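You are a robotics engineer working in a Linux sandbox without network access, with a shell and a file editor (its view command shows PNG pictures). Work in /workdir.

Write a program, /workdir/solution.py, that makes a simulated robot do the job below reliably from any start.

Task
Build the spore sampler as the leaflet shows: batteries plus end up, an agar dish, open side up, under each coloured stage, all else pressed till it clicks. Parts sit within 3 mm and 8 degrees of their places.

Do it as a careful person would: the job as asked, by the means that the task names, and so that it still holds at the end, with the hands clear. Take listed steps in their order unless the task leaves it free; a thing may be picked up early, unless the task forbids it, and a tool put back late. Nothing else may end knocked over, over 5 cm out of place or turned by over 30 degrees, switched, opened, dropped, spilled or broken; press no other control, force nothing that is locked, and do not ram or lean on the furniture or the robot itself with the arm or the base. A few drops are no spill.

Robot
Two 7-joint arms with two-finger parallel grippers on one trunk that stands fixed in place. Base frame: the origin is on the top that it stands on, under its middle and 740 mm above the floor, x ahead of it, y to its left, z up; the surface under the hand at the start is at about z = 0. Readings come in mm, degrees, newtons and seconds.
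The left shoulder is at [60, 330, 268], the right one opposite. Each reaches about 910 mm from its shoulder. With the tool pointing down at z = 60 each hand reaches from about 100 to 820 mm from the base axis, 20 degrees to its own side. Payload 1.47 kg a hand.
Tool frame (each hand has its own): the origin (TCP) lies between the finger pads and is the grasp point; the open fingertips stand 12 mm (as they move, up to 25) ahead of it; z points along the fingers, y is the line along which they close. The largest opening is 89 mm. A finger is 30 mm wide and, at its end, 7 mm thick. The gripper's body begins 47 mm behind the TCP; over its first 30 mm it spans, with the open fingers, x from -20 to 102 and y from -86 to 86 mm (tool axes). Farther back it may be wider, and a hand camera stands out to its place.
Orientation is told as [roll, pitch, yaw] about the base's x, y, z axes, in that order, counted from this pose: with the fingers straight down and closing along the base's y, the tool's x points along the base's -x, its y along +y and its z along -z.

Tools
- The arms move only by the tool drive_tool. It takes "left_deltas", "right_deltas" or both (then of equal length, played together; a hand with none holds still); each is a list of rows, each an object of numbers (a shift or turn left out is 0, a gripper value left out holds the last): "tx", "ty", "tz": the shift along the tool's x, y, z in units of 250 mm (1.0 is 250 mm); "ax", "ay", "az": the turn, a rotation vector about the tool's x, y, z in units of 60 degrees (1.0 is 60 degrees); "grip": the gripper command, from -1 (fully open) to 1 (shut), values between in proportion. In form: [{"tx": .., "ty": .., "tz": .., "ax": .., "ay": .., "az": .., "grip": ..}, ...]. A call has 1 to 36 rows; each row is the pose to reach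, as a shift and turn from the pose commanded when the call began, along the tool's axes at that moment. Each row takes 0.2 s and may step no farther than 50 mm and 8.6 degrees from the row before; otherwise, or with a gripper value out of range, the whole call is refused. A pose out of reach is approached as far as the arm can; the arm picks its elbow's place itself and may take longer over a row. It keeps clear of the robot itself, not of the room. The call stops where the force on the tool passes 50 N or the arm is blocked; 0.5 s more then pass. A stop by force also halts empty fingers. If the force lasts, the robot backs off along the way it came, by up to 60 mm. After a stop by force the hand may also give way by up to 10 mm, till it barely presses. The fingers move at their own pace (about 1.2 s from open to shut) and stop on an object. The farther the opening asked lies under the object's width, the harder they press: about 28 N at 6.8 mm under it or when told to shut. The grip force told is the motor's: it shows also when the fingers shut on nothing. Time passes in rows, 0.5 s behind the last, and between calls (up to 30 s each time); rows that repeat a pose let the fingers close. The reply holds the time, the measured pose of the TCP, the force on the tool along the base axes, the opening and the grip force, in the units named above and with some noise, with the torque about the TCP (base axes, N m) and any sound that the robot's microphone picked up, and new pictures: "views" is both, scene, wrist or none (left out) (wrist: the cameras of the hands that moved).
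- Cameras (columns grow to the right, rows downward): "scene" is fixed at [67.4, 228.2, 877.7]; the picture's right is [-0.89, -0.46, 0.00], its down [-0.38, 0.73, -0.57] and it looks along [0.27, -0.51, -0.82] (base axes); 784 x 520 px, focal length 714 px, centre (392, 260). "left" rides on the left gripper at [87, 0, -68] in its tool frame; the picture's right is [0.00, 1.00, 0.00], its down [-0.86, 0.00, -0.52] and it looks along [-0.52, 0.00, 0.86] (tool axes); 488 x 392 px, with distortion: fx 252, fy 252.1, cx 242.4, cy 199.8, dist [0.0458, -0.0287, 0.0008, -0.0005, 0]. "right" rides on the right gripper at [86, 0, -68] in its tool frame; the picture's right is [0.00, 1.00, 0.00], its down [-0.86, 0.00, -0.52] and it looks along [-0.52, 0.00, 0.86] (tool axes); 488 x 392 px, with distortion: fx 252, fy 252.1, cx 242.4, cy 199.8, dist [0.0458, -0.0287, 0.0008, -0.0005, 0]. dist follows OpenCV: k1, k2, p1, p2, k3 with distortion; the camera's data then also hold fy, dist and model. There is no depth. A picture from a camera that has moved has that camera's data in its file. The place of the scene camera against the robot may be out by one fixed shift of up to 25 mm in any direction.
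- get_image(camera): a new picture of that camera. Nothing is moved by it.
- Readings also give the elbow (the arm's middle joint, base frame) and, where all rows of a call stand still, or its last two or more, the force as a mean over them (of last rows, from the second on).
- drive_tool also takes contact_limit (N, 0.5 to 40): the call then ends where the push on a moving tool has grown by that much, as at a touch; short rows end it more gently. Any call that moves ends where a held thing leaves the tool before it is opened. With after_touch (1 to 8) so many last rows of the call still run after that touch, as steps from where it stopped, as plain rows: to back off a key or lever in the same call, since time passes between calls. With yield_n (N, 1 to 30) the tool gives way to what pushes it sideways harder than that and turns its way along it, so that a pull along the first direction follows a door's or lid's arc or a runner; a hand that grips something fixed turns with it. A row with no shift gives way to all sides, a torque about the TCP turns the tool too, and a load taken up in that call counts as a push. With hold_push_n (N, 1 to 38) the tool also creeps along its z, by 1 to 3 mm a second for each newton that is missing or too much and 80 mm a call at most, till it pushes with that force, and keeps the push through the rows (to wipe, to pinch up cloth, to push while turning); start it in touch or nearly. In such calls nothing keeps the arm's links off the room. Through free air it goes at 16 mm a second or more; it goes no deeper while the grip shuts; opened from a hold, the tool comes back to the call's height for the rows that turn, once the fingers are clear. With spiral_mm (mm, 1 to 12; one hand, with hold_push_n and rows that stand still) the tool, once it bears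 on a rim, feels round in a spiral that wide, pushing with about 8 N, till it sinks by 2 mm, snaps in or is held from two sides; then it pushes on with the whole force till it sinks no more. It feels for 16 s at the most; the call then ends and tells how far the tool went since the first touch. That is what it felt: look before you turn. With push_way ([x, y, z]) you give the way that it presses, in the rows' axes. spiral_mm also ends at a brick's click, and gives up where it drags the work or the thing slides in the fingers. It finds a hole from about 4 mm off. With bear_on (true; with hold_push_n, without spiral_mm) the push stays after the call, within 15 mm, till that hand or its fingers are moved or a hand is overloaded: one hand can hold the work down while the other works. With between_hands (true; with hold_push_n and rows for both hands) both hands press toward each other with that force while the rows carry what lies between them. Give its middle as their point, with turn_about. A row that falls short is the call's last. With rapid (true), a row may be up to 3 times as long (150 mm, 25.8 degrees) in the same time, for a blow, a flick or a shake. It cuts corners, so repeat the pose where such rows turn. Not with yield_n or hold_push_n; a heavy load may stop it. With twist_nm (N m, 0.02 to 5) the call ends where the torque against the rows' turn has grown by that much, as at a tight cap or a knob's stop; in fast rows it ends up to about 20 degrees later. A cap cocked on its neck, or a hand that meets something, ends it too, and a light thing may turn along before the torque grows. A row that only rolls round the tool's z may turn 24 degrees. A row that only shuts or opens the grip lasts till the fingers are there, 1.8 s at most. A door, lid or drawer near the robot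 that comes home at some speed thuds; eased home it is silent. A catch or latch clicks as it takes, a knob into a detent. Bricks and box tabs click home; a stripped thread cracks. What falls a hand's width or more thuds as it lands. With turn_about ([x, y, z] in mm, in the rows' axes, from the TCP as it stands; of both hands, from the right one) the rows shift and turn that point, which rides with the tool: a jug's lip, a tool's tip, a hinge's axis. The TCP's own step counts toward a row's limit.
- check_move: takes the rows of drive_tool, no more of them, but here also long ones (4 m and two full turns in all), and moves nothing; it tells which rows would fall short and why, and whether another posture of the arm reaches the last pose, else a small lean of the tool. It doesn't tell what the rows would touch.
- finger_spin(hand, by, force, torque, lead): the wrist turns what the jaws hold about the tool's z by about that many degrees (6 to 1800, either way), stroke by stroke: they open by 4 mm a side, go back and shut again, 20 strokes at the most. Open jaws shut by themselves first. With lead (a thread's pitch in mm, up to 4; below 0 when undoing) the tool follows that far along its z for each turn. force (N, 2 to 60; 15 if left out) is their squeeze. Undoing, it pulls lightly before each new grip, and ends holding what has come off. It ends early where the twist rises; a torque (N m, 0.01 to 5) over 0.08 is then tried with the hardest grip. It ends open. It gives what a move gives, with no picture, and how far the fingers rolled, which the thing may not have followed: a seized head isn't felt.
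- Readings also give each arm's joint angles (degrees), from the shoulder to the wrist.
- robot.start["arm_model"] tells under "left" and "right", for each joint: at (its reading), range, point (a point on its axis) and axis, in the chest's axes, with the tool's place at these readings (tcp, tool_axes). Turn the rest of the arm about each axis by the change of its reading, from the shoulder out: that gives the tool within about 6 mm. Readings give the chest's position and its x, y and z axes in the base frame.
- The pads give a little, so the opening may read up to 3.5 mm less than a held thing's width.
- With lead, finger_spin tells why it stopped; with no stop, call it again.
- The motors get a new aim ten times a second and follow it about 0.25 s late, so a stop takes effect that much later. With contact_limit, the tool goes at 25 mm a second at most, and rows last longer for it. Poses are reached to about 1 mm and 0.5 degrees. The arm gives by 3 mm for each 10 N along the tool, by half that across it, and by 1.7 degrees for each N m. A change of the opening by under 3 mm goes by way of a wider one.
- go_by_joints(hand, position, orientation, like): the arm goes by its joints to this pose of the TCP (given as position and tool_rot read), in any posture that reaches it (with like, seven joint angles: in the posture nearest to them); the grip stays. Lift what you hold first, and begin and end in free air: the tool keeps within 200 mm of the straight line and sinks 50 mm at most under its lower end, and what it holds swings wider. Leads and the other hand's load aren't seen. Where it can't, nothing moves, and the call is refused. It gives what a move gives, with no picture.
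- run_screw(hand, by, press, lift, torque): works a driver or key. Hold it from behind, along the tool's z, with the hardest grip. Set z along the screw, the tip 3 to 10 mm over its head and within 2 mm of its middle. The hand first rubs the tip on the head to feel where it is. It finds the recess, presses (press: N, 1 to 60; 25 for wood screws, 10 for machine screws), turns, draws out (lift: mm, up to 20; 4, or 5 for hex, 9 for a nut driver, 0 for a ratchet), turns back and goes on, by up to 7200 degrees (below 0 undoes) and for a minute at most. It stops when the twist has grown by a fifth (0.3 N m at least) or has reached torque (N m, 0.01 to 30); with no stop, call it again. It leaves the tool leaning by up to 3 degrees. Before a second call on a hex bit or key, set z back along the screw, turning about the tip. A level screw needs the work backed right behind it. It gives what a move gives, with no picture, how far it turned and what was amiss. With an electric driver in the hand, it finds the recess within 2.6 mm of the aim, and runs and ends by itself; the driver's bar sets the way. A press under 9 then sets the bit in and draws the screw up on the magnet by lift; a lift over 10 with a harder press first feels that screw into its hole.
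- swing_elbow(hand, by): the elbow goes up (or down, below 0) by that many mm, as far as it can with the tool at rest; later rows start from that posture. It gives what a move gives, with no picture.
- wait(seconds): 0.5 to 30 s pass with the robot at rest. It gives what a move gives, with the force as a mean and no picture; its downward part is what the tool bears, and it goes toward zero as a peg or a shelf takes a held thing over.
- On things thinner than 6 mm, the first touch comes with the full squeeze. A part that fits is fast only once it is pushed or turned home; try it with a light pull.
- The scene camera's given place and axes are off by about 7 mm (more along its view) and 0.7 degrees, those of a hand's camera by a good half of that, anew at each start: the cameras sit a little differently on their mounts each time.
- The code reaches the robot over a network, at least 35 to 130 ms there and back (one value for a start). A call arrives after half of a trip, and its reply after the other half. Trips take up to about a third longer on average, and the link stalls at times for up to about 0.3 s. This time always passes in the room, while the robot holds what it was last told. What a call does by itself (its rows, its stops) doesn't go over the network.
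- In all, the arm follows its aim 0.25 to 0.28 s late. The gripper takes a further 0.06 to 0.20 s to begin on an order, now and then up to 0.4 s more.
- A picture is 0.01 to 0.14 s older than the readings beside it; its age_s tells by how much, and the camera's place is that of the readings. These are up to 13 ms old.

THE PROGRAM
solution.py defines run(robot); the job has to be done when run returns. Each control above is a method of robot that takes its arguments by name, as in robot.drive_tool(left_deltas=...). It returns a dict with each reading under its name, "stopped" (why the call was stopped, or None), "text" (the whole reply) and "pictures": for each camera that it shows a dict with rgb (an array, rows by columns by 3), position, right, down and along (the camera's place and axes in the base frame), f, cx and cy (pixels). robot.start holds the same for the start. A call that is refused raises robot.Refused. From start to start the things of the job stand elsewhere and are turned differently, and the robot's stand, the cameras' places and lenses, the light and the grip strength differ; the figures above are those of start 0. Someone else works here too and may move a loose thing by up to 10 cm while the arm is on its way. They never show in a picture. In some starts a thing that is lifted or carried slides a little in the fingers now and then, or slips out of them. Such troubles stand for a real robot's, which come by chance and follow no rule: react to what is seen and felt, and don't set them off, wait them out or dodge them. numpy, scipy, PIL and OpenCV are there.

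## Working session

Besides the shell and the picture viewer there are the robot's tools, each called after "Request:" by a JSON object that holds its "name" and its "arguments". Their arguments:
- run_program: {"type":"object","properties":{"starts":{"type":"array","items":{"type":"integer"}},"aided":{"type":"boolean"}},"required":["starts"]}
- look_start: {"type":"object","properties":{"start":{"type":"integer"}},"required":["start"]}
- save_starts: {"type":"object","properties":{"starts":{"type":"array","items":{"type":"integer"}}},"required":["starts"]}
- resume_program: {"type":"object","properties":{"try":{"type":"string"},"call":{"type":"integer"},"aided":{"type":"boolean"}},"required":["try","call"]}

Start 0 reads:
t: 0.0
left_position: [461.5, -34.5, 245.3]
left_tool_rot: [0.0, 0.0, 0.0]
left_wrist_force: [1.1, 0.0, 0.2]
left_torque: [-0.01, 0.01, 0.01]
left_gripper_width: 88.8
left_gripper_force: 0.1
left_joint angles: [35.9, 13.4, 7.1, 97.4, -1.8, 69.3, -136.5]
left_elbow: [154.8, 253.5, 542.8]
right_position: [68.5, -730.3, 282.7]
right_tool_rot: [0.0, 0.0, 0.0]
right_wrist_force: [-0.7, -0.3, -0.1]
right_torque: [0.03, 0.0, -0.03]
right_gripper_width: 88.8
right_gripper_force: 0.0
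right_joint angles: [-87.7, -15.0, -1.0, 123.5, -0.3, 71.5, 91.4]
right_elbow: [55.8, -306.0, 562.9]
chest position: [-0.1, 0.0, 268.0]
chest axes: [[1.0, 0.0, 0.0], [0.0, 1.0, 0.0], [0.0, 0.0, 1.0]]
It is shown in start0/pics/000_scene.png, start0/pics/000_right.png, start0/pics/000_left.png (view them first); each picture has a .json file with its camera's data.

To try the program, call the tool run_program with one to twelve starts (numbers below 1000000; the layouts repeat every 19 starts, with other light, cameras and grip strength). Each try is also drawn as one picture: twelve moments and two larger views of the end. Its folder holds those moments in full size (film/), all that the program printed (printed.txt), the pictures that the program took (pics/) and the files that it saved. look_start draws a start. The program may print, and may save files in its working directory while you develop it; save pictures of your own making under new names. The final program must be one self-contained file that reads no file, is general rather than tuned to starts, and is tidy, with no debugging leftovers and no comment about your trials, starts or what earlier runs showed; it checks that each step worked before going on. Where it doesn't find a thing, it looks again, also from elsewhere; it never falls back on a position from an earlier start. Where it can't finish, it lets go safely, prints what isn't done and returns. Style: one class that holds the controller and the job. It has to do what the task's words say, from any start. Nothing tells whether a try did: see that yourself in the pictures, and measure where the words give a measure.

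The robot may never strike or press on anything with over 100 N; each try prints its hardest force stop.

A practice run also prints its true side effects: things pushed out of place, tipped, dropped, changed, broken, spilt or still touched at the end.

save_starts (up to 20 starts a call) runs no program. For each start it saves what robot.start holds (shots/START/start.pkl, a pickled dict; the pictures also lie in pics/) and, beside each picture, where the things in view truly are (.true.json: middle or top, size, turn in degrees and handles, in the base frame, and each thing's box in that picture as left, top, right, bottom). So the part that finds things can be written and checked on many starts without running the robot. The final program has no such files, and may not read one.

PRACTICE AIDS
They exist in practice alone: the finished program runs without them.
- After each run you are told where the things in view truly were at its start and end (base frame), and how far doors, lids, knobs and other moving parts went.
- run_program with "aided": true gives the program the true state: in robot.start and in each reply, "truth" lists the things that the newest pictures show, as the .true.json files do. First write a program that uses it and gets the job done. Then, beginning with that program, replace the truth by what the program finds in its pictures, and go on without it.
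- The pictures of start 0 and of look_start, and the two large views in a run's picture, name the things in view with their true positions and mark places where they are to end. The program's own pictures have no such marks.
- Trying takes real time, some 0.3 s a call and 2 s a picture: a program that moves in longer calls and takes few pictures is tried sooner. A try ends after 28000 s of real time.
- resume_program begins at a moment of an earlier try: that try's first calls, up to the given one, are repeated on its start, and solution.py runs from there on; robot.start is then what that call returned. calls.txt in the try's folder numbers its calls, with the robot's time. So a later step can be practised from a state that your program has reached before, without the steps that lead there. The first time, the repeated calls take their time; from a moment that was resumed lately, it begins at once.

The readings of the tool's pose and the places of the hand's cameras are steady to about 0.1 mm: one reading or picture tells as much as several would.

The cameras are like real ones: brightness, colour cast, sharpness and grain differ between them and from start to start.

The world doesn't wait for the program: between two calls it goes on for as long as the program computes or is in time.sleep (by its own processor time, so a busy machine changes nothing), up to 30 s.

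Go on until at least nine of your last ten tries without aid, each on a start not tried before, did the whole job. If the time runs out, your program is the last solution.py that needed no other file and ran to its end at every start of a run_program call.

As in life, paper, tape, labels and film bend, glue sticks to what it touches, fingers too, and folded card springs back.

```bash
cd /workdir; ls -laR . | head -50; cat start0/pics/*.json; nproc; free -g; python3 --version
```

```text
.:
total 16
drwxr-xr-x  4 agent agent 4096 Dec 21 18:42 .
drwxr-xr-x 22 root  root  4096 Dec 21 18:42 ..
drwxr-xr-x  2 agent agent 4096 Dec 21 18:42 pics
drwxr-xr-x  3 agent agent 4096 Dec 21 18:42 start0

./pics:
total 8
drwxr-xr-x 2 agent agent 4096 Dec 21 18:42 .
drwxr-xr-x 4 agent agent 4096 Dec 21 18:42 ..

./start0:
total 12
drwxr-xr-x 3 agent agent 4096 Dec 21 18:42 .
drwxr-xr-x 4 agent agent 4096 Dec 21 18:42 ..
drwxr-xr-x 2 agent agent 4096 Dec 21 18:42 pics

./start0/pics:
total 1000
drwxr-xr-x 2 agent agent   4096 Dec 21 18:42 .
drwxr-xr-x 3 agent agent   4096 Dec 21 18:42 ..
-rw-r--r-- 1 agent agent    267 Jan  1  1970 000_left.json
-rw-r--r-- 1 agent agent 248975 Jan  1  1970 000_left.png
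-rw-r--r-- 1 agent agent    272 Jan  1  1970 000_right.json
-rw-r--r-- 1 agent agent 213056 Jan  1  1970 000_right.png
-rw-r--r-- 1 agent agent    195 Jan  1  1970 000_scene.json
-rw-r--r-- 1 agent agent 534433 Jan  1  1970 000_scene.png
{"position": [374.7, -35.0, 313.0], "right": [-0.0013, 1.0, 0.0003], "down": [0.8553, 0.001, 0.518], "along": [0.518, 0.0009, -0.8553], "f": 252.0, "cx": 242.4, "cy": 199.8, "fy": 252.1, "dist": [0.0458, -0.0287, 0.0008, -0.0005, 0], "model": "radial", "age_s": 0.02}{"position": [-18.1, -730.9, 350.1], "right": [-0.0012, 1.0, 0.0004], "down": [0.8554, 0.0008, 0.5179], "along": [0.5179, 0.0009, -0.8554], "f": 252.0, "cx": 242.4, "cy": 199.8, "fy": 252.1, "dist": [0.0458, -0.0287, 0.0008, -0.0005, 0], "model": "radial", "age_s": 0.016}{"position": [67.4, 228.2, 877.7], "right": [-0.8861, -0.4635, 0.0], "down": [-0.3793, 0.7251, -0.5748], "along": [0.2664, -0.5093, -0.8183], "f": 714.3, "cx": 392.0, "cy": 260.0, "age_s": 0.045}2
               total        used        free      shared  buff/cache   available
Mem:               3           0           3           0           0           3
Swap:              0           0           0
Python 3.13.15
```

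View /workdir/start0/pics/000_scene.png

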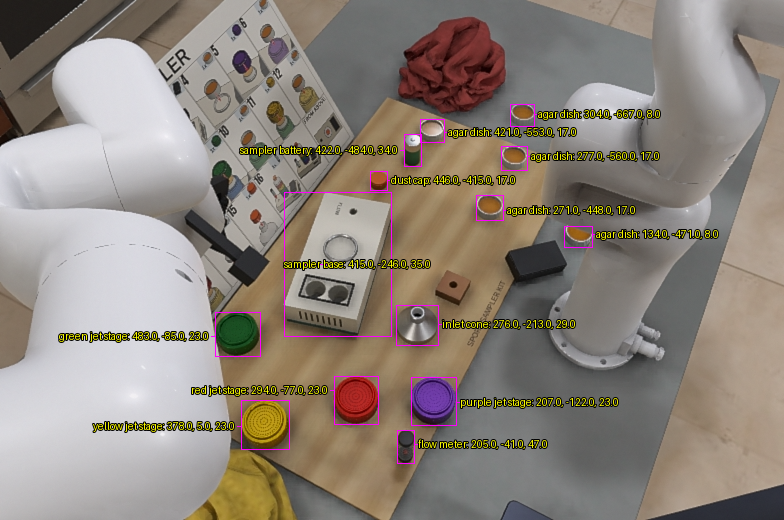

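View /workdir/start0/pics/000_left.png

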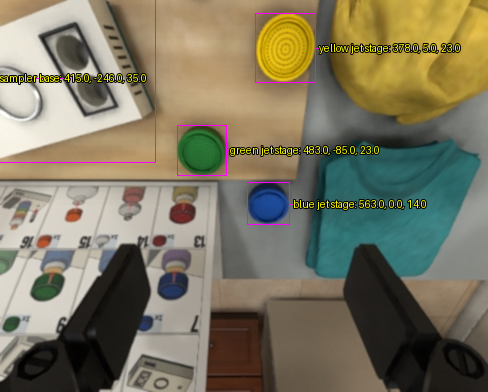

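View /workdir/start0/pics/000_right.png

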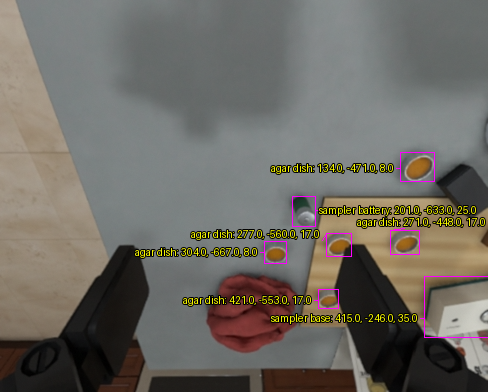

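Request:
{"name": "save_starts", "arguments": {"starts": [0,1,2,3,4,5,6,7,8,9,10,11,12,13,14,15,16,17,18]}}

```text
shots/0: start.pkl, pics/000_scene.true.json, pics/000_right.true.json, pics/000_left.true.json
shots/1: start.pkl, pics/000_scene.true.json, pics/000_right.true.json, pics/000_left.true.json
shots/2: start.pkl, pics/000_scene.true.json, pics/000_right.true.json, pics/000_left.true.json
shots/3: start.pkl, pics/000_scene.true.json, pics/000_right.true.json, pics/000_left.true.json
shots/4: start.pkl, pics/000_scene.true.json, pics/000_right.true.json, pics/000_left.true.json
shots/5: start.pkl, pics/000_scene.true.json, pics/000_right.true.json, pics/000_left.true.json
shots/6: start.pkl, pics/000_scene.true.json, pics/000_right.true.json, pics/000_left.true.json
shots/7: start.pkl, pics/000_scene.true.json, pics/000_right.true.json, pics/000_left.true.json
shots/8: start.pkl, pics/000_scene.true.json, pics/000_right.true.json, pics/000_left.true.json
shots/9: start.pkl, pics/000_scene.true.json, pics/000_right.true.json, pics/000_left.true.json
shots/10: start.pkl, pics/000_scene.true.json, pics/000_right.true.json, pics/000_left.true.json
shots/11: start.pkl, pics/000_scene.true.json, pics/000_right.true.json, pics/000_left.true.json
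shots/12: start.pkl, pics/000_scene.true.json, pics/000_right.true.json, pics/000_left.true.json
shots/13: start.pkl, pics/000_scene.true.json, pics/000_right.true.json, pics/000_left.true.json
shots/14: start.pkl, pics/000_scene.true.json, pics/000_right.true.json, pics/000_left.true.json
shots/15: start.pkl, pics/000_scene.true.json, pics/000_right.true.json, pics/000_left.true.json
shots/16: start.pkl, pics/000_scene.true.json, pics/000_right.true.json, pics/000_left.true.json
shots/17: start.pkl, pics/000_scene.true.json, pics/000_right.true.json, pics/000_left.true.json
shots/18: start.pkl, pics/000_scene.true.json, pics/000_right.true.json, pics/000_left.true.json
```

```bash
cd /workdir; ls shots/0 shots/0/pics; cat shots/0/pics/*.true.json; python3 -c "
import pickle
s=pickle.load(open('shots/0/start.pkl','rb'))
for k,v in s.items():
    if k=='pictures':
        for c,p in v.items():
            print(c,{a:(b if a!='rgb' else b.shape) for a,b in p.items()})
    else: print(k,':',v)
"; pip list 2>/dev/null
```

```text
shots/0:
pics
start.pkl

shots/0/pics:
000_left.json
000_left.png
000_left.true.json
000_right.json
000_right.png
000_right.true.json
000_scene.json
000_scene.png
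000_scene.true.json
{"time_s": 0.0, "things": [{"name": "sampler base", "centre": [415.0, -246.0, 35.0], "size": [200.0, 100.0, 51.0], "yaw": 105.0, "tilt": 0, "foot_top_z": [9.0, 60.0], "box": [-14, -6, 155, 162]}, {"name": "agar dish", "centre": [304.0, -667.0, 8.0], "size": [39.0, 39.0, 15.0], "yaw": -94.0, "tilt": 0, "foot_top_z": [0.0, 15.0]}, {"name": "agar dish", "centre": [277.0, -560.0, 17.0], "size": [39.0, 39.0, 15.0], "yaw": -68.0, "tilt": 0, "foot_top_z": [9.0, 24.0]}, {"name": "agar dish", "centre": [271.0, -448.0, 17.0], "size": [39.0, 39.0, 15.0], "yaw": 136.0, "tilt": 0, "foot_top_z": [9.0, 24.0]}, {"name": "agar dish", "centre": [134.0, -471.0, 8.0], "size": [39.0, 39.0, 15.0], "yaw": 177.0, "tilt": 0, "foot_top_z": [0.0, 15.0]}, {"name": "agar dish", "centre": [421.0, -553.0, 17.0], "size": [39.0, 39.0, 15.0], "yaw": 146.0, "tilt": 0, "foot_top_z": [9.0, 24.0]}, {"name": "sampler battery", "centre": [422.0, -484.0, 34.0], "size": [26.0, 26.0, 50.0], "yaw": 113.0, "tilt": 0, "foot_top_z": [9.0, 59.0]}, {"name": "sampler battery", "centre": [201.0, -633.0, 25.0], "size": [26.0, 26.0, 50.0], "yaw": 164.0, "tilt": 0, "foot_top_z": [0.0, 50.0]}, {"name": "purple jet stage", "centre": [207.0, -122.0, 23.0], "size": [56.0, 56.0, 27.0], "yaw": 20.0, "tilt": 0, "foot_top_z": [9.0, 36.0]}, {"name": "blue jet stage", "centre": [563.0, 0.0, 14.0], "size": [56.0, 56.0, 27.0], "yaw": -13.0, "tilt": 0, "foot_top_z": [0.0, 27.0], "box": [247, 182, 289, 224]}, {"name": "green jet stage", "centre": [483.0, -85.0, 23.0], "size": [56.0, 56.0, 27.0], "yaw": -90.0, "tilt": 0, "foot_top_z": [9.0, 36.0], "box": [177, 125, 226, 175]}, {"name": "yellow jet stage", "centre": [378.0, 5.0, 23.0], "size": [56.0, 56.0, 27.0], "yaw": -90.0, "tilt": 0, "foot_top_z": [9.0, 36.0], "box":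 [255, 13, 315, 82]}, {"name": "red jet stage", "centre": [294.0, -77.0, 23.0], "size": [56.0, 56.0, 27.0], "yaw": 59.0, "tilt": 0, "foot_top_z": [9.0, 36.0]}, {"name": "inlet cone", "centre": [276.0, -213.0, 29.0], "size": [56.0, 56.0, 40.0], "yaw": -127.0, "tilt": 0, "foot_top_z": [9.0, 49.0]}, {"name": "dust cap", "centre": [446.0, -415.0, 17.0], "size": [27.0, 27.0, 16.0], "yaw": 3.0, "tilt": 0, "foot_top_z": [9.0, 25.0]}, {"name": "flow meter", "centre": [205.0, -41.0, 47.0], "size": [19.0, 19.0, 75.0], "yaw": -154.0, "tilt": 0, "foot_top_z": [9.0, 84.0]}]}{"time_s": 0.0, "things": [{"name": "sampler base", "centre": [415.0, -246.0, 35.0], "size": [200.0, 100.0, 51.0], "yaw": 105.0, "tilt": 0, "foot_top_z": [9.0, 60.0], "box": [424, 276, 498, 337]}, {"name": "agar dish", "centre": [304.0, -667.0, 8.0], "size": [39.0, 39.0, 15.0], "yaw": -94.0, "tilt": 0, "foot_top_z": [0.0, 15.0], "box": [264, 241, 286, 263]}, {"name": "agar dish", "centre": [277.0, -560.0, 17.0], "size": [39.0, 39.0, 15.0], "yaw": -68.0, "tilt": 0, "foot_top_z": [9.0, 24.0], "box": [326, 233, 351, 256]}, {"name": "agar dish", "centre": [271.0, -448.0, 17.0], "size": [39.0, 39.0, 15.0], "yaw": 136.0, "tilt": 0, "foot_top_z": [9.0, 24.0], "box": [390, 230, 419, 254]}, {"name": "agar dish", "centre": [134.0, -471.0, 8.0], "size": [39.0, 39.0, 15.0], "yaw": 177.0, "tilt": 0, "foot_top_z": [0.0, 15.0], "box": [400, 152, 434, 181]}, {"name": "agar dish", "centre": [421.0, -553.0, 17.0], "size": [39.0, 39.0, 15.0], "yaw": 146.0, "tilt": 0, "foot_top_z": [9.0, 24.0], "box": [318, 289, 338, 308]}, {"name": "sampler battery", "centre": [422.0, -484.0, 34.0], "size": [26.0, 26.0, 50.0], "yaw": 113.0, "tilt": 0, "foot_top_z": [9.0, 59.0]}, {"name": "sampler battery", "centre": [201.0, -633.0, 25.0], "size": [26.0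, 26.0, 50.0], "yaw": 164.0, "tilt": 0, "foot_top_z": [0.0, 50.0], "box": [292, 196, 315, 226]}, {"name": "purple jet stage", "centre": [207.0, -122.0, 23.0], "size": [56.0, 56.0, 27.0], "yaw": 20.0, "tilt": 0, "foot_top_z": [9.0, 36.0]}, {"name": "blue jet stage", "centre": [563.0, 0.0, 14.0], "size": [56.0, 56.0, 27.0], "yaw": -13.0, "tilt": 0, "foot_top_z": [0.0, 27.0]}, {"name": "green jet stage", "centre": [483.0, -85.0, 23.0], "size": [56.0, 56.0, 27.0], "yaw": -90.0, "tilt": 0, "foot_top_z": [9.0, 36.0]}, {"name": "yellow jet stage", "centre": [378.0, 5.0, 23.0], "size": [56.0, 56.0, 27.0], "yaw": -90.0, "tilt": 0, "foot_top_z": [9.0, 36.0]}, {"name": "red jet stage", "centre": [294.0, -77.0, 23.0], "size": [56.0, 56.0, 27.0], "yaw": 59.0, "tilt": 0, "foot_top_z": [9.0, 36.0]}, {"name": "inlet cone", "centre": [276.0, -213.0, 29.0], "size": [56.0, 56.0, 40.0], "yaw": -127.0, "tilt": 0, "foot_top_z": [9.0, 49.0]}, {"name": "dust cap", "centre": [446.0, -415.0, 17.0], "size": [27.0, 27.0, 16.0], "yaw": 3.0, "tilt": 0, "foot_top_z": [9.0, 25.0]}, {"name": "flow meter", "centre": [205.0, -41.0, 47.0], "size": [19.0, 19.0, 75.0], "yaw": -154.0, "tilt": 0, "foot_top_z": [9.0, 84.0]}]}{"time_s": 0.0, "things": [{"name": "sampler base", "centre": [415.0, -246.0, 35.0], "size": [200.0, 100.0, 51.0], "yaw": 105.0, "tilt": 0, "foot_top_z": [9.0, 60.0], "box": [284, 192, 391, 336]}, {"name": "agar dish", "centre": [304.0, -667.0, 8.0], "size": [39.0, 39.0, 15.0], "yaw": -94.0, "tilt": 0, "foot_top_z": [0.0, 15.0], "box": [510, 104, 534, 126]}, {"name": "agar dish", "centre": [277.0, -560.0, 17.0], "size": [39.0, 39.0, 15.0], "yaw": -68.0, "tilt": 0, "foot_top_z": [9.0, 24.0], "box": [501, 146, 527, 170]}, {"name": "agar dish", "centre": [271.0, -448.0, 17.0], "size": [39.0, 39.0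, 15.0], "yaw": 136.0, "tilt": 0, "foot_top_z": [9.0, 24.0], "box": [476, 195, 503, 220]}, {"name": "agar dish", "centre": [134.0, -471.0, 8.0], "size": [39.0, 39.0, 15.0], "yaw": 177.0, "tilt": 0, "foot_top_z": [0.0, 15.0], "box": [564, 226, 592, 247]}, {"name": "agar dish", "centre": [421.0, -553.0, 17.0], "size": [39.0, 39.0, 15.0], "yaw": 146.0, "tilt": 0, "foot_top_z": [9.0, 24.0], "box": [420, 119, 444, 142]}, {"name": "sampler battery", "centre": [422.0, -484.0, 34.0], "size": [26.0, 26.0, 50.0], "yaw": 113.0, "tilt": 0, "foot_top_z": [9.0, 59.0], "box": [404, 134, 421, 166]}, {"name": "sampler battery", "centre": [201.0, -633.0, 25.0], "size": [26.0, 26.0, 50.0], "yaw": 164.0, "tilt": 0, "foot_top_z": [0.0, 50.0]}, {"name": "purple jet stage", "centre": [207.0, -122.0, 23.0], "size": [56.0, 56.0, 27.0], "yaw": 20.0, "tilt": 0, "foot_top_z": [9.0, 36.0], "box": [411, 377, 456, 425]}, {"name": "blue jet stage", "centre": [563.0, 0.0, 14.0], "size": [56.0, 56.0, 27.0], "yaw": -13.0, "tilt": 0, "foot_top_z": [0.0, 27.0]}, {"name": "green jet stage", "centre": [483.0, -85.0, 23.0], "size": [56.0, 56.0, 27.0], "yaw": -90.0, "tilt": 0, "foot_top_z": [9.0, 36.0], "box": [215, 312, 260, 356]}, {"name": "yellow jet stage", "centre": [378.0, 5.0, 23.0], "size": [56.0, 56.0, 27.0], "yaw": -90.0, "tilt": 0, "foot_top_z": [9.0, 36.0], "box": [241, 400, 289, 449]}, {"name": "red jet stage", "centre": [294.0, -77.0, 23.0], "size": [56.0, 56.0, 27.0], "yaw": 59.0, "tilt": 0, "foot_top_z": [9.0, 36.0], "box": [334, 376, 378, 424]}, {"name": "inlet cone", "centre": [276.0, -213.0, 29.0], "size": [56.0, 56.0, 40.0], "yaw": -127.0, "tilt": 0, "foot_top_z": [9.0, 49.0], "box": [396, 305, 438, 345]}, {"name": "dust cap", "centre": [446.0, -415.0, 17.0], "size": [27.0, 27.0, 16.0], "yaw":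 3.0, "tilt": 0, "foot_top_z": [9.0, 25.0], "box": [370, 171, 387, 190]}, {"name": "flow meter", "centre": [205.0, -41.0, 47.0], "size": [19.0, 19.0, 75.0], "yaw": -154.0, "tilt": 0, "foot_top_z": [9.0, 84.0], "box": [397, 430, 414, 463]}]}stopped : None
text : t: 0.0
left_position: [461.5, -34.5, 245.3]
left_tool_rot: [0.0, 0.0, 0.0]
left_wrist_force: [1.1, 0.0, 0.2]
left_torque: [-0.01, 0.01, 0.01]
left_gripper_width: 88.8
left_gripper_force: 0.1
left_joint angles: [35.9, 13.4, 7.1, 97.4, -1.8, 69.3, -136.5]
left_elbow: [154.8, 253.5, 542.8]
right_position: [68.5, -730.3, 282.7]
right_tool_rot: [0.0, 0.0, 0.0]
right_wrist_force: [-0.7, -0.3, -0.1]
right_torque: [0.03, 0.0, -0.03]
right_gripper_width: 88.8
right_gripper_force: 0.0
right_joint angles: [-87.7, -15.0, -1.0, 123.5, -0.3, 71.5, 91.4]
right_elbow: [55.8, -306.0, 562.9]
chest position: [-0.1, 0.0, 268.0]
chest axes: [[1.0, 0.0, 0.0], [0.0, 1.0, 0.0], [0.0, 0.0, 1.0]]
t : 0.0
left_position : [461.5, -34.5, 245.3]
left_tool_rot : [0.0, 0.0, 0.0]
left_wrist_force : [1.1, 0.0, 0.2]
left_torque : [-0.01, 0.01, 0.01]
left_gripper_width : 88.8
left_gripper_force : 0.1
left_joint angles : [35.9, 13.4, 7.1, 97.4, -1.8, 69.3, -136.5]
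left_elbow : [154.8, 253.5, 542.8]
right_position : [68.5, -730.3, 282.7]
right_tool_rot : [0.0, 0.0, 0.0]
right_wrist_force : [-0.7, -0.3, -0.1]
right_torque : [0.03, 0.0, -0.03]
right_gripper_width : 88.8
right_gripper_force : 0.0
right_joint angles : [-87.7, -15.0, -1.0, 123.5, -0.3, 71.5, 91.4]
right_elbow : [55.8, -306.0, 562.9]
chest position : [-0.1, 0.0, 268.0]
chest axes : [[1.0, 0.0, 0.0], [0.0, 1.0, 0.0], [0.0, 0.0, 1.0]]
scene {'position': array([ 67.4, 228.2, 877.7]), 'right': array([-0.8861, -0.4635,  0.    ]), 'down': array([-0.3793,  0.7251, -0.5748]), 'along': array([ 0.2664, -0.5093, -0.8183]), 'f': 714.3, 'cx': 392.0, 'cy': 260.0, 'age_s': 0.045, 'rgb': (520, 784, 3)}
right {'position': array([ -18.1, -730.9,  350.1]), 'right': array([-1.2e-03,  1.0e+00,  4.0e-04]), 'down': array([8.554e-01, 8.000e-04, 5.179e-01]), 'along': array([ 0.5179,  0.0009, -0.8554]), 'f': 252.0, 'cx': 242.4, 'cy': 199.8, 'fy': 252.1, 'dist': array([ 0.0458, -0.0287,  0.0008, -0.0005,  0.    ]), 'model': 'radial', 'age_s': 0.016, 'rgb': (392, 488, 3)}
left {'position': array([374.7, -35. , 313. ]), 'right': array([-1.3e-03,  1.0e+00,  3.0e-04]), 'down': array([0.8553, 0.001 , 0.518 ]), 'along': array([ 0.518 ,  0.0009, -0.8553]), 'f': 252.0, 'cx': 242.4, 'cy': 199.8, 'fy': 252.1, 'dist': array([ 0.0458, -0.0287,  0.0008, -0.0005,  0.    ]), 'model': 'radial', 'age_s': 0.02, 'rgb': (392, 488, 3)}
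arm_model : {'left': {'at': [35.92, 13.41, 7.11, 97.43, -1.76, 69.27, -136.54], 'range': [[-175.0, 175.0], [-116.0, 118.0], [-175.0, 175.0], [-3.0, 181.0], [-175.0, 175.0], [-95.0, 178.0], [-175.0, 175.0]], 'point': [[60.0, 330.0, 0.0], [60.0, 330.0, 0.0], [115.0, 290.1, 285.0], [152.3, 255.1, 273.0], [406.3, 17.7, 224.2], [406.3, 17.7, 224.2], [461.5, -34.6, 127.2]], 'axis': [[0.0, 0.0, -1.0], [0.5866, 0.8099, 0.0], [-0.1879, 0.1361, -0.9727], [0.6796, 0.733, -0.0287], [-0.6789, 0.6433, 0.354], [0.6879, 0.7258, 0.0001], [0.0, 0.0, 1.0]], 'slides': [False, False, False, False, False, False, False], 'tcp': [461.5, -34.6, -22.6], 'tool_axes': [[-1.0, 0.0, 0.0], [0.0, 1.0, 0.0], [0.0, 0.0, -1.0]]}, 'right': {'at': [-87.73, -14.96, -0.96, 123.45, -0.26, 71.5, 91.42], 'range': [[-175.0, 175.0], [-116.0, 118.0], [-175.0, 175.0], [-3.0, 181.0], [-175.0, 175.0], [-95.0, 178.0], [-175.0, 175.0]], 'point': [[60.0, -330.0, 0.0], [60.0, -330.0, 0.0], [57.0, -254.4, 283.1], [58.1, -305.1, 296.7], [66.4, -654.4, 261.5], [66.4, -654.4, 261.5], [68.3, -730.4, 164.5]], 'axis': [[0.0, 0.0, 1.0], [0.9992, 0.0395, 0.0], [-0.0102, 0.2579, 0.9661], [0.9997, 0.0233, 0.0043], [0.0235, -0.9481, -0.3172], [0.9997, 0.0248, 0.0], [0.0, 0.0, -1.0]], 'slides': [False, False, False, False, False, False, False], 'tcp': [68.3, -730.4, 14.7], 'tool_axes': [[-1.0, -0.0001, 0.0], [-0.0001, 1.0, 0.0], [0.0, 0.0, -1.0]]}}
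```

```bash
cd /workdir; mkdir -p tmp; cat > tools_mont.py <<'E'
import pickle, numpy as np, cv2
from PIL import Image
for g in range(5):
    ims=[]
    for s in range(g*4,min(19,g*4+4)):
        d=pickle.load(open(f'shots/{s}/start.pkl','rb'))
        im=d['pictures']['scene']['rgb'].copy()
        cv2.putText(im,str(s),(10,30),0,1,(255,0,255),2)
        ims.append(im)
    while len(ims)<4: ims.append(np.zeros_like(ims[0]))
    Image.fromarray(np.vstack([np.hstack(ims[:2]),np.hstack(ims[2:])])).save(f'tmp/m{g}.png')
E
python3 tools_mont.py; python3 - <<'E'
import json,pickle
for s in range(19):
    d=pickle.load(open(f'/workdir/shots/{s}/start.pkl','rb'))
    t=json.load(open(f'/workdir/shots/{s}/pics/000_scene.true.json'))
    print(s,d['left_position'],d['left_tool_rot'],d['right_position'],d['right_tool_rot'],d['pictures']['scene']['position'],d['pictures']['scene']['along'],d['pictures']['scene']['f'],d['pictures']['left']['f'],d['pictures']['right']['f'],d['chest position'])
    print('   ',' | '.join(f"{x['name'].split()[0][:4]}{x['name'].split()[-1][:3]} {int(x['centre'][0])},{int(x['centre'][1])},{int(x['foot_top_z'][0])}"+(f" y{x['yaw']}" if 'base' in x['name'] else '')+(f" T{x['tilt']}" if x['tilt'] else '') for x in t['things']))
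E
```

```text
0 [461.5, -34.5, 245.3] [0.0, 0.0, 0.0] [68.5, -730.3, 282.7] [0.0, 0.0, 0.0] [ 67.4 228.2 877.7] [ 0.2664 -0.5093 -0.8183] 714.3 252.0 252.0 [-0.1, 0.0, 268.0]
    sampbas 415,-246,9 y105.0 | agardis 304,-667,0 | agardis 277,-560,9 | agardis 271,-448,9 | agardis 134,-471,0 | agardis 421,-553,9 | sampbat 422,-484,9 | sampbat 201,-633,0 | purpsta 207,-122,9 | bluesta 563,0,0 | greesta 483,-85,9 | yellsta 378,5,9 | redsta 294,-77,9 | inlecon 276,-213,9 | dustcap 446,-415,9 | flowmet 205,-41,9
1 [546.8, 24.0, 266.9] [0.0, 0.0, 0.0] [409.2, -476.1, 354.5] [0.0, 0.0, 0.0] [  78.9  -35.7 1036. ] [ 0.1982 -0.0229 -0.9799] 633.0 252.0 252.0 [-0.0, 0.0, 268.1]
    sampbas 393,-130,9 y-90.0 | agardis 484,-94,9 | agardis 490,-202,9 | agardis 341,-273,9 | agardis 269,-496,0 | agardis 175,-333,-1 T18 | sampbat 447,-374,9 | sampbat 311,-34,9 | purpsta 181,-135,-3 T17 | bluesta 473,146,9 | greesta 471,20,9 | yellsta 361,118,9 | redsta 248,114,9 | inlecon 197,-15,9 | dustcap 367,49,9 | flowmet 373,-366,9
2 [448.5, 114.5, 277.1] [0.0, 0.0, 0.0] [330.4, -210.4, 368.5] [0.0, 0.0, 0.0] [  98.3   46.5 1037.7] [ 0.1695 -0.0613 -0.9836] 505.0 252.0 252.0 [-0.1, -0.0, 267.9]
    sampbas 393,-80,9 y-90.0 | agardis 493,-213,9 | agardis 494,-305,9 | agardis 157,-78,0 | agardis 302,-75,9 | agardis 127,-252,0 | sampbat 334,-339,9 | sampbat 418,-253,9 | purpsta 364,116,9 | bluesta 468,205,9 | greesta 483,115,9 | yellsta 253,-8,9 | redsta 212,194,9 | inlecon 177,110,-1 T16 | dustcap 479,-34,9 | flowmet 475,-112,9
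3 [407.3, 219.9, 295.0] [0.0, 0.0, 0.0] [372.5, -120.9, 297.8] [0.0, 0.0, 0.0] [ -66.8  127.2 1026.8] [ 0.3596 -0.1049 -0.9272] 714.3 252.0 252.0 [-0.1, 0.2, 267.8]
    sampbas 393,20,9 y-90.0 | agardis 296,-174,9 | agardis 288,-111,9 | agardis 165,-244,0 | agardis 243,-237,9 | agardis 129,63,0 | sampbat 504,98,9 | sampbat 381,-150,9 | purpsta 402,195,9 | bluesta 272,173,9 | greesta 483,215,9 | yellsta 172,187,-2 T13 | redsta 391,304,9 | inlecon 552,307,-1 T11 | dustcap 241,-30,9 | flowmet 295,39,9
4 [367.7, 135.0, 330.8] [0.0, 0.0, 0.0] [369.4, -130.0, 333.4] [0.0, 0.0, 0.0] [ -58.2   69.2 1022.3] [ 0.2827 -0.0319 -0.9587] 570.6 252.0 252.0 [0.1, -0.1, 268.1]
    sampbas 393,20,9 y-90.0 | agardis 543,-246,-2 T16 | agardis 370,-273,9 | agardis 373,-118,9 | agardis 225,-41,9 | agardis 302,-18,9 | sampbat 217,-194,9 | sampbat 189,-322,-3 T90 | purpsta 385,193,9 | bluesta 468,305,9 | greesta 483,215,9 | yellsta 378,305,9 | redsta 143,153,0 | inlecon 242,84,9 | dustcap 248,-103,9 | flowmet 325,-246,9
5 [377.6, 104.4, 370.2] [0.0, 0.0, 0.0] [380.2, -264.2, 304.4] [0.0, -0.1, 0.0] [ -59.5 -173.4 1002.5] [ 0.3759  0.1436 -0.9155] 714.3 252.0 252.0 [-0.1, 0.1, 267.9]
    sampbas 394,-87,9 y-166.0 | agardis 328,25,9 | agardis 374,-238,9 | agardis 385,-307,9 | agardis 302,-363,-1 T16 | agardis 173,-257,-2 T16 | sampbat 313,-251,9 | sampbat 571,-301,-4 T90 | purpsta 417,81,9 | bluesta 505,246,9 | greesta 483,165,9 | yellsta 383,174,9 | redsta 178,55,-2 T15 | inlecon 218,156,9 | dustcap 215,-186,9 | flowmet 307,96,9
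6 [383.4, 80.3, 361.0] [0.0, 0.0, 0.0] [402.6, -350.7, 283.0] [0.0, 0.0, 0.0] [9.3900e+01 2.0000e-01 1.0062e+03] [ 0.27   -0.1115 -0.9564] 714.3 252.0 252.0 [0.0, -0.0, 268.0]
    sampbas 393,-130,9 y-90.0 | agardis 296,-406,9 | agardis 418,-413,9 | agardis 485,-182,9 | agardis 225,-342,9 | agardis 123,-79,0 | sampbat 303,-139,9 | sampbat 258,6,9 | purpsta 280,-202,9 | bluesta 536,156,-1 T16 | greesta 487,28,9 | yellsta 197,117,9 | redsta 366,26,9 | inlecon 165,-210,-1 T11 | dustcap 381,94,9 | flowmet 304,-298,9
7 [448.9, 457.3, 264.4] [0.0, 0.0, 0.0] [522.8, -17.4, 323.5] [0.0, 0.0, 0.0] [ -33.2 -154.2 1057.1] [ 0.3028  0.2073 -0.9302] 485.3 252.0 252.0 [0.0, -0.0, 268.1]
    sampbas 393,120,9 y-90.0 | agardis 576,-167,0 | agardis 481,-142,9 | agardis 103,-56,0 | agardis 289,-307,0 | agardis 146,-148,0 | sampbat 408,-42,9 | sampbat 413,-166,9 | purpsta 226,365,9 | bluesta 492,403,9 | greesta 483,315,9 | yellsta 381,361,9 | redsta 303,355,9 | inlecon 269,192,9 | dustcap 353,283,9 | flowmet 306,65,9
8 [319.2, -28.5, 374.4] [0.0, 0.0, 0.0] [186.2, -710.0, 275.6] [0.0, 0.0, 0.0] [-246.9  204.   745.9] [ 0.5902 -0.4864 -0.6443] 714.3 252.0 252.0 [0.0, 0.0, 268.0]
    sampbas 393,-280,9 y-90.0 | agardis 486,-278,9 | agardis 478,-352,9 | agardis 202,-336,9 | agardis 292,-393,9 | agardis 180,-222,-1 T22 | sampbat 111,-453,0 | sampbat 413,-544,9 | purpsta 403,-97,9 | bluesta 588,-15,0 | greesta 432,-11,9 | yellsta 233,-38,9 | redsta 319,-70,9 | inlecon 196,-133,9 | dustcap 300,-167,9 | flowmet 309,-251,9
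9 [375.9, 109.2, 353.9] [0.0, 0.0, 0.0] [335.8, -201.3, 359.1] [0.0, 0.0, 0.0] [ 122.9  -49.6 1007.6] [ 0.1421  0.04   -0.989 ] 538.0 252.0 252.0 [0.1, 0.1, 268.1]
    sampbas 365,-103,9 y88.0 | agardis 301,-247,9 | agardis 471,-104,9 | agardis 235,-232,9 | agardis 451,-316,9 | agardis 148,-247,0 | sampbat 398,-266,9 | sampbat 104,-111,0 | purpsta 470,8,9 | bluesta 468,205,9 | greesta 176,140,-1 T14 | yellsta 388,195,9 | redsta 303,155,9 | inlecon 316,62,9 | dustcap 219,-93,9 | flowmet 454,84,9
10 [386.1, -65.9, 310.5] [0.0, 0.0, 0.0] [358.9, -534.8, 347.9] [0.0, 0.0, 0.0] [-232.2  249.   808.8] [ 0.5471 -0.4651 -0.696 ] 645.5 252.0 252.0 [-0.1, 0.1, 268.0]
    sampbas 393,-180,9 y-90.0 | agardis 344,-550,0 | agardis 459,-366,9 | agardis 225,-376,9 | agardis 492,-272,9 | sampbat 281,-315,9 | sampbat 394,-460,9 | purpsta 397,-12,9 | bluesta 468,105,9 | greesta 260,-114,9 | yellsta 378,105,9 | redsta 158,-160,0 | inlecon 175,45,-3 T14 | dustcap 191,-230,9 | flowmet 155,-27,0 | battcov 373,-374,9
11 [428.9, 173.9, 294.4] [0.0, 0.0, 0.0] [351.4, -172.5, 327.5] [0.0, 0.0, 0.0] [ -44.1  106.6 1348.8] [ 0.2536 -0.1379 -0.9574] 714.3 252.0 252.0 [0.0, 0.0, 267.9]
    sampbas 393,-80,9 y-90.0 | agardis 491,-165,9 | agardis 195,-208,9 | agardis 387,-335,9 | agardis 173,-281,-2 T16 | agardis 297,-98,9 | sampbat 148,-43,0 | sampbat 572,-340,0 | purpsta 378,81,9 | bluesta 468,205,9 | greesta 544,182,-1 T13 | yellsta 390,201,9 | redsta 283,129,9 | inlecon 179,164,-3 T17 | dustcap 299,-225,9 | flowmet 203,-19,9
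12 [384.5, -73.7, 342.2] [0.0, 0.0, 0.0] [327.5, -460.9, 367.0] [0.0, 0.0, 0.0] [ -80.1 -962.1  654.9] [ 0.4513  0.6385 -0.6234] 547.8 252.0 252.0 [0.0, -0.0, 268.0]
    sampbas 393,-280,9 y-90.0 | agardis 535,-551,-1 T23 | agardis 53,-545,0 | agardis 314,-304,9 | agardis 162,-641,0 | agardis 449,-473,9 | sampbat 228,-487,9 | sampbat 193,-334,9 | purpsta 213,-22,9 | bluesta 502,4,9 | greesta 483,-85,9 | yellsta 408,0,9 | redsta 380,-103,9 | inlecon 227,-129,9 | dustcap 326,-494,9 | flowmet 153,-224,0
13 [429.5, 172.7, 303.5] [0.0, 0.0, 0.0] [368.7, -132.1, 358.4] [0.0, 0.0, 0.0] [-81.8 -24.9 761.9] [ 0.4667 -0.1483 -0.8719] 378.3 252.0 252.0 [-0.2, 0.1, 267.9]
    sampbas 451,-35,9 y-100.0 | agardis 337,-116,9 | agardis 126,-115,0 | agardis 177,-265,-1 T19 | agardis 348,-247,9 | agardis 595,-374,0 | sampbat 150,52,-5 T90 | sampbat 312,-482,0 | purpsta 256,-21,9 | bluesta 536,195,0 T16 | greesta 483,115,9 | yellsta 378,205,9 | redsta 284,164,9 | inlecon 311,71,9 | dustcap 217,-95,9 | flowmet 332,-61,9
14 [371.2, 124.4, 324.8] [0.0, 0.0, 0.0] [319.1, -227.1, 373.0] [0.0, 0.0, 0.0] [ 87.4  19.  985.1] [ 0.2017 -0.0917 -0.9751] 571.0 252.0 252.0 [0.2, 0.3, 268.1]
    sampbas 393,-80,9 y-90.0 | agardis 252,-234,9 | agardis 542,-366,-1 T17 | agardis 411,-296,9 | agardis 297,-107,9 | agardis 155,-185,0 | sampbat 295,-167,9 | sampbat 328,-364,9 | purpsta 303,79,9 | bluesta 468,205,9 | greesta 483,115,9 | yellsta 211,171,9 | redsta 292,168,9 | inlecon 203,-101,9 | dustcap 179,30,-1 T28 | flowmet 246,-164,9
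15 [462.3, 23.8, 274.7] [0.0, 0.0, 0.0] [241.9, -686.8, 274.4] [0.0, 0.0, 0.0] [  13.7   18.4 1047.1] [ 0.3291 -0.1521 -0.932 ] 714.3 252.0 252.0 [-0.0, -0.0, 268.0]
    sampbas 393,-130,9 y-90.0 | agardis 494,-144,9 | agardis 456,-292,9 | agardis 260,-371,9 | agardis 200,-301,9 | agardis 378,-334,9 | sampbat 227,-97,9 | sampbat 302,-73,9 | purpsta 380,48,9 | bluesta 480,89,9 | greesta 271,151,9 | yellsta 380,136,9 | redsta 175,11,-1 T14 | inlecon 167,-173,0 T11 | dustcap 228,-188,9 | flowmet 271,-179,9
16 [389.1, 45.9, 278.3] [0.0, 0.0, 0.0] [378.5, -266.2, 297.3] [0.0, -0.1, 0.0] [  29.7 -291.9 1015.9] [ 0.1593  0.2553 -0.9537] 582.8 252.0 252.0 [0.0, -0.0, 267.8]
    sampbas 394,-218,9 y80.0 | agardis 437,-7,9 | agardis 567,-297,0 | agardis 236,-441,0 | agardis 151,-212,9 | agardis 265,-191,9 | sampbat 447,97,9 | sampbat 256,91,9 | purpsta 345,101,9 | bluesta 418,255,9 | greesta 433,165,9 | yellsta 328,255,9 | redsta 233,229,9 | inlecon 125,183,-2 T14 | dustcap 159,110,9 | flowmet 236,-364,0
17 [388.5, 50.7, 332.2] [0.0, 0.0, 0.0] [388.5, -251.2, 342.3] [0.0, 0.0, 0.0] [ -12.   -81.2 1057.4] [ 0.2167 -0.0492 -0.975 ] 607.9 252.0 252.0 [-0.1, 0.0, 267.9]
    sampbas 393,-130,9 y-90.0 | agardis 264,-278,9 | agardis 249,-489,0 | agardis 485,-64,9 | agardis 304,-192,9 | agardis 205,-148,9 | sampbat 130,-226,0 | sampbat 363,-426,9 | purpsta 563,132,0 | bluesta 468,155,9 | greesta 479,47,9 | yellsta 315,97,9 | redsta 190,111,9 | inlecon 191,-70,9 | dustcap 174,8,0 | flowmet 211,-238,9
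18 [317.2, 44.9, 374.2] [0.0, 0.0, 0.0] [373.6, -273.2, 324.1] [0.0, 0.0, 0.0] [-106.4 -202.8 1066.1] [ 0.4208  0.0742 -0.9041] 714.3 252.0 252.0 [0.2, -0.1, 268.0]
    sampbas 393,-80,9 y-90.0 | agardis 426,-229,9 | agardis 477,-351,9 | agardis 495,9,9 | agardis 579,-368,0 | agardis 414,-340,9 | sampbat 401,-287,9 | sampbat 354,-445,0 | purpsta 193,166,9 | bluesta 388,92,9 | greesta 590,191,0 | yellsta 378,205,9 | redsta 140,86,0 | inlecon 173,-24,-1 T14 | dustcap 116,-115,0 | flowmet 203,-202,9
```

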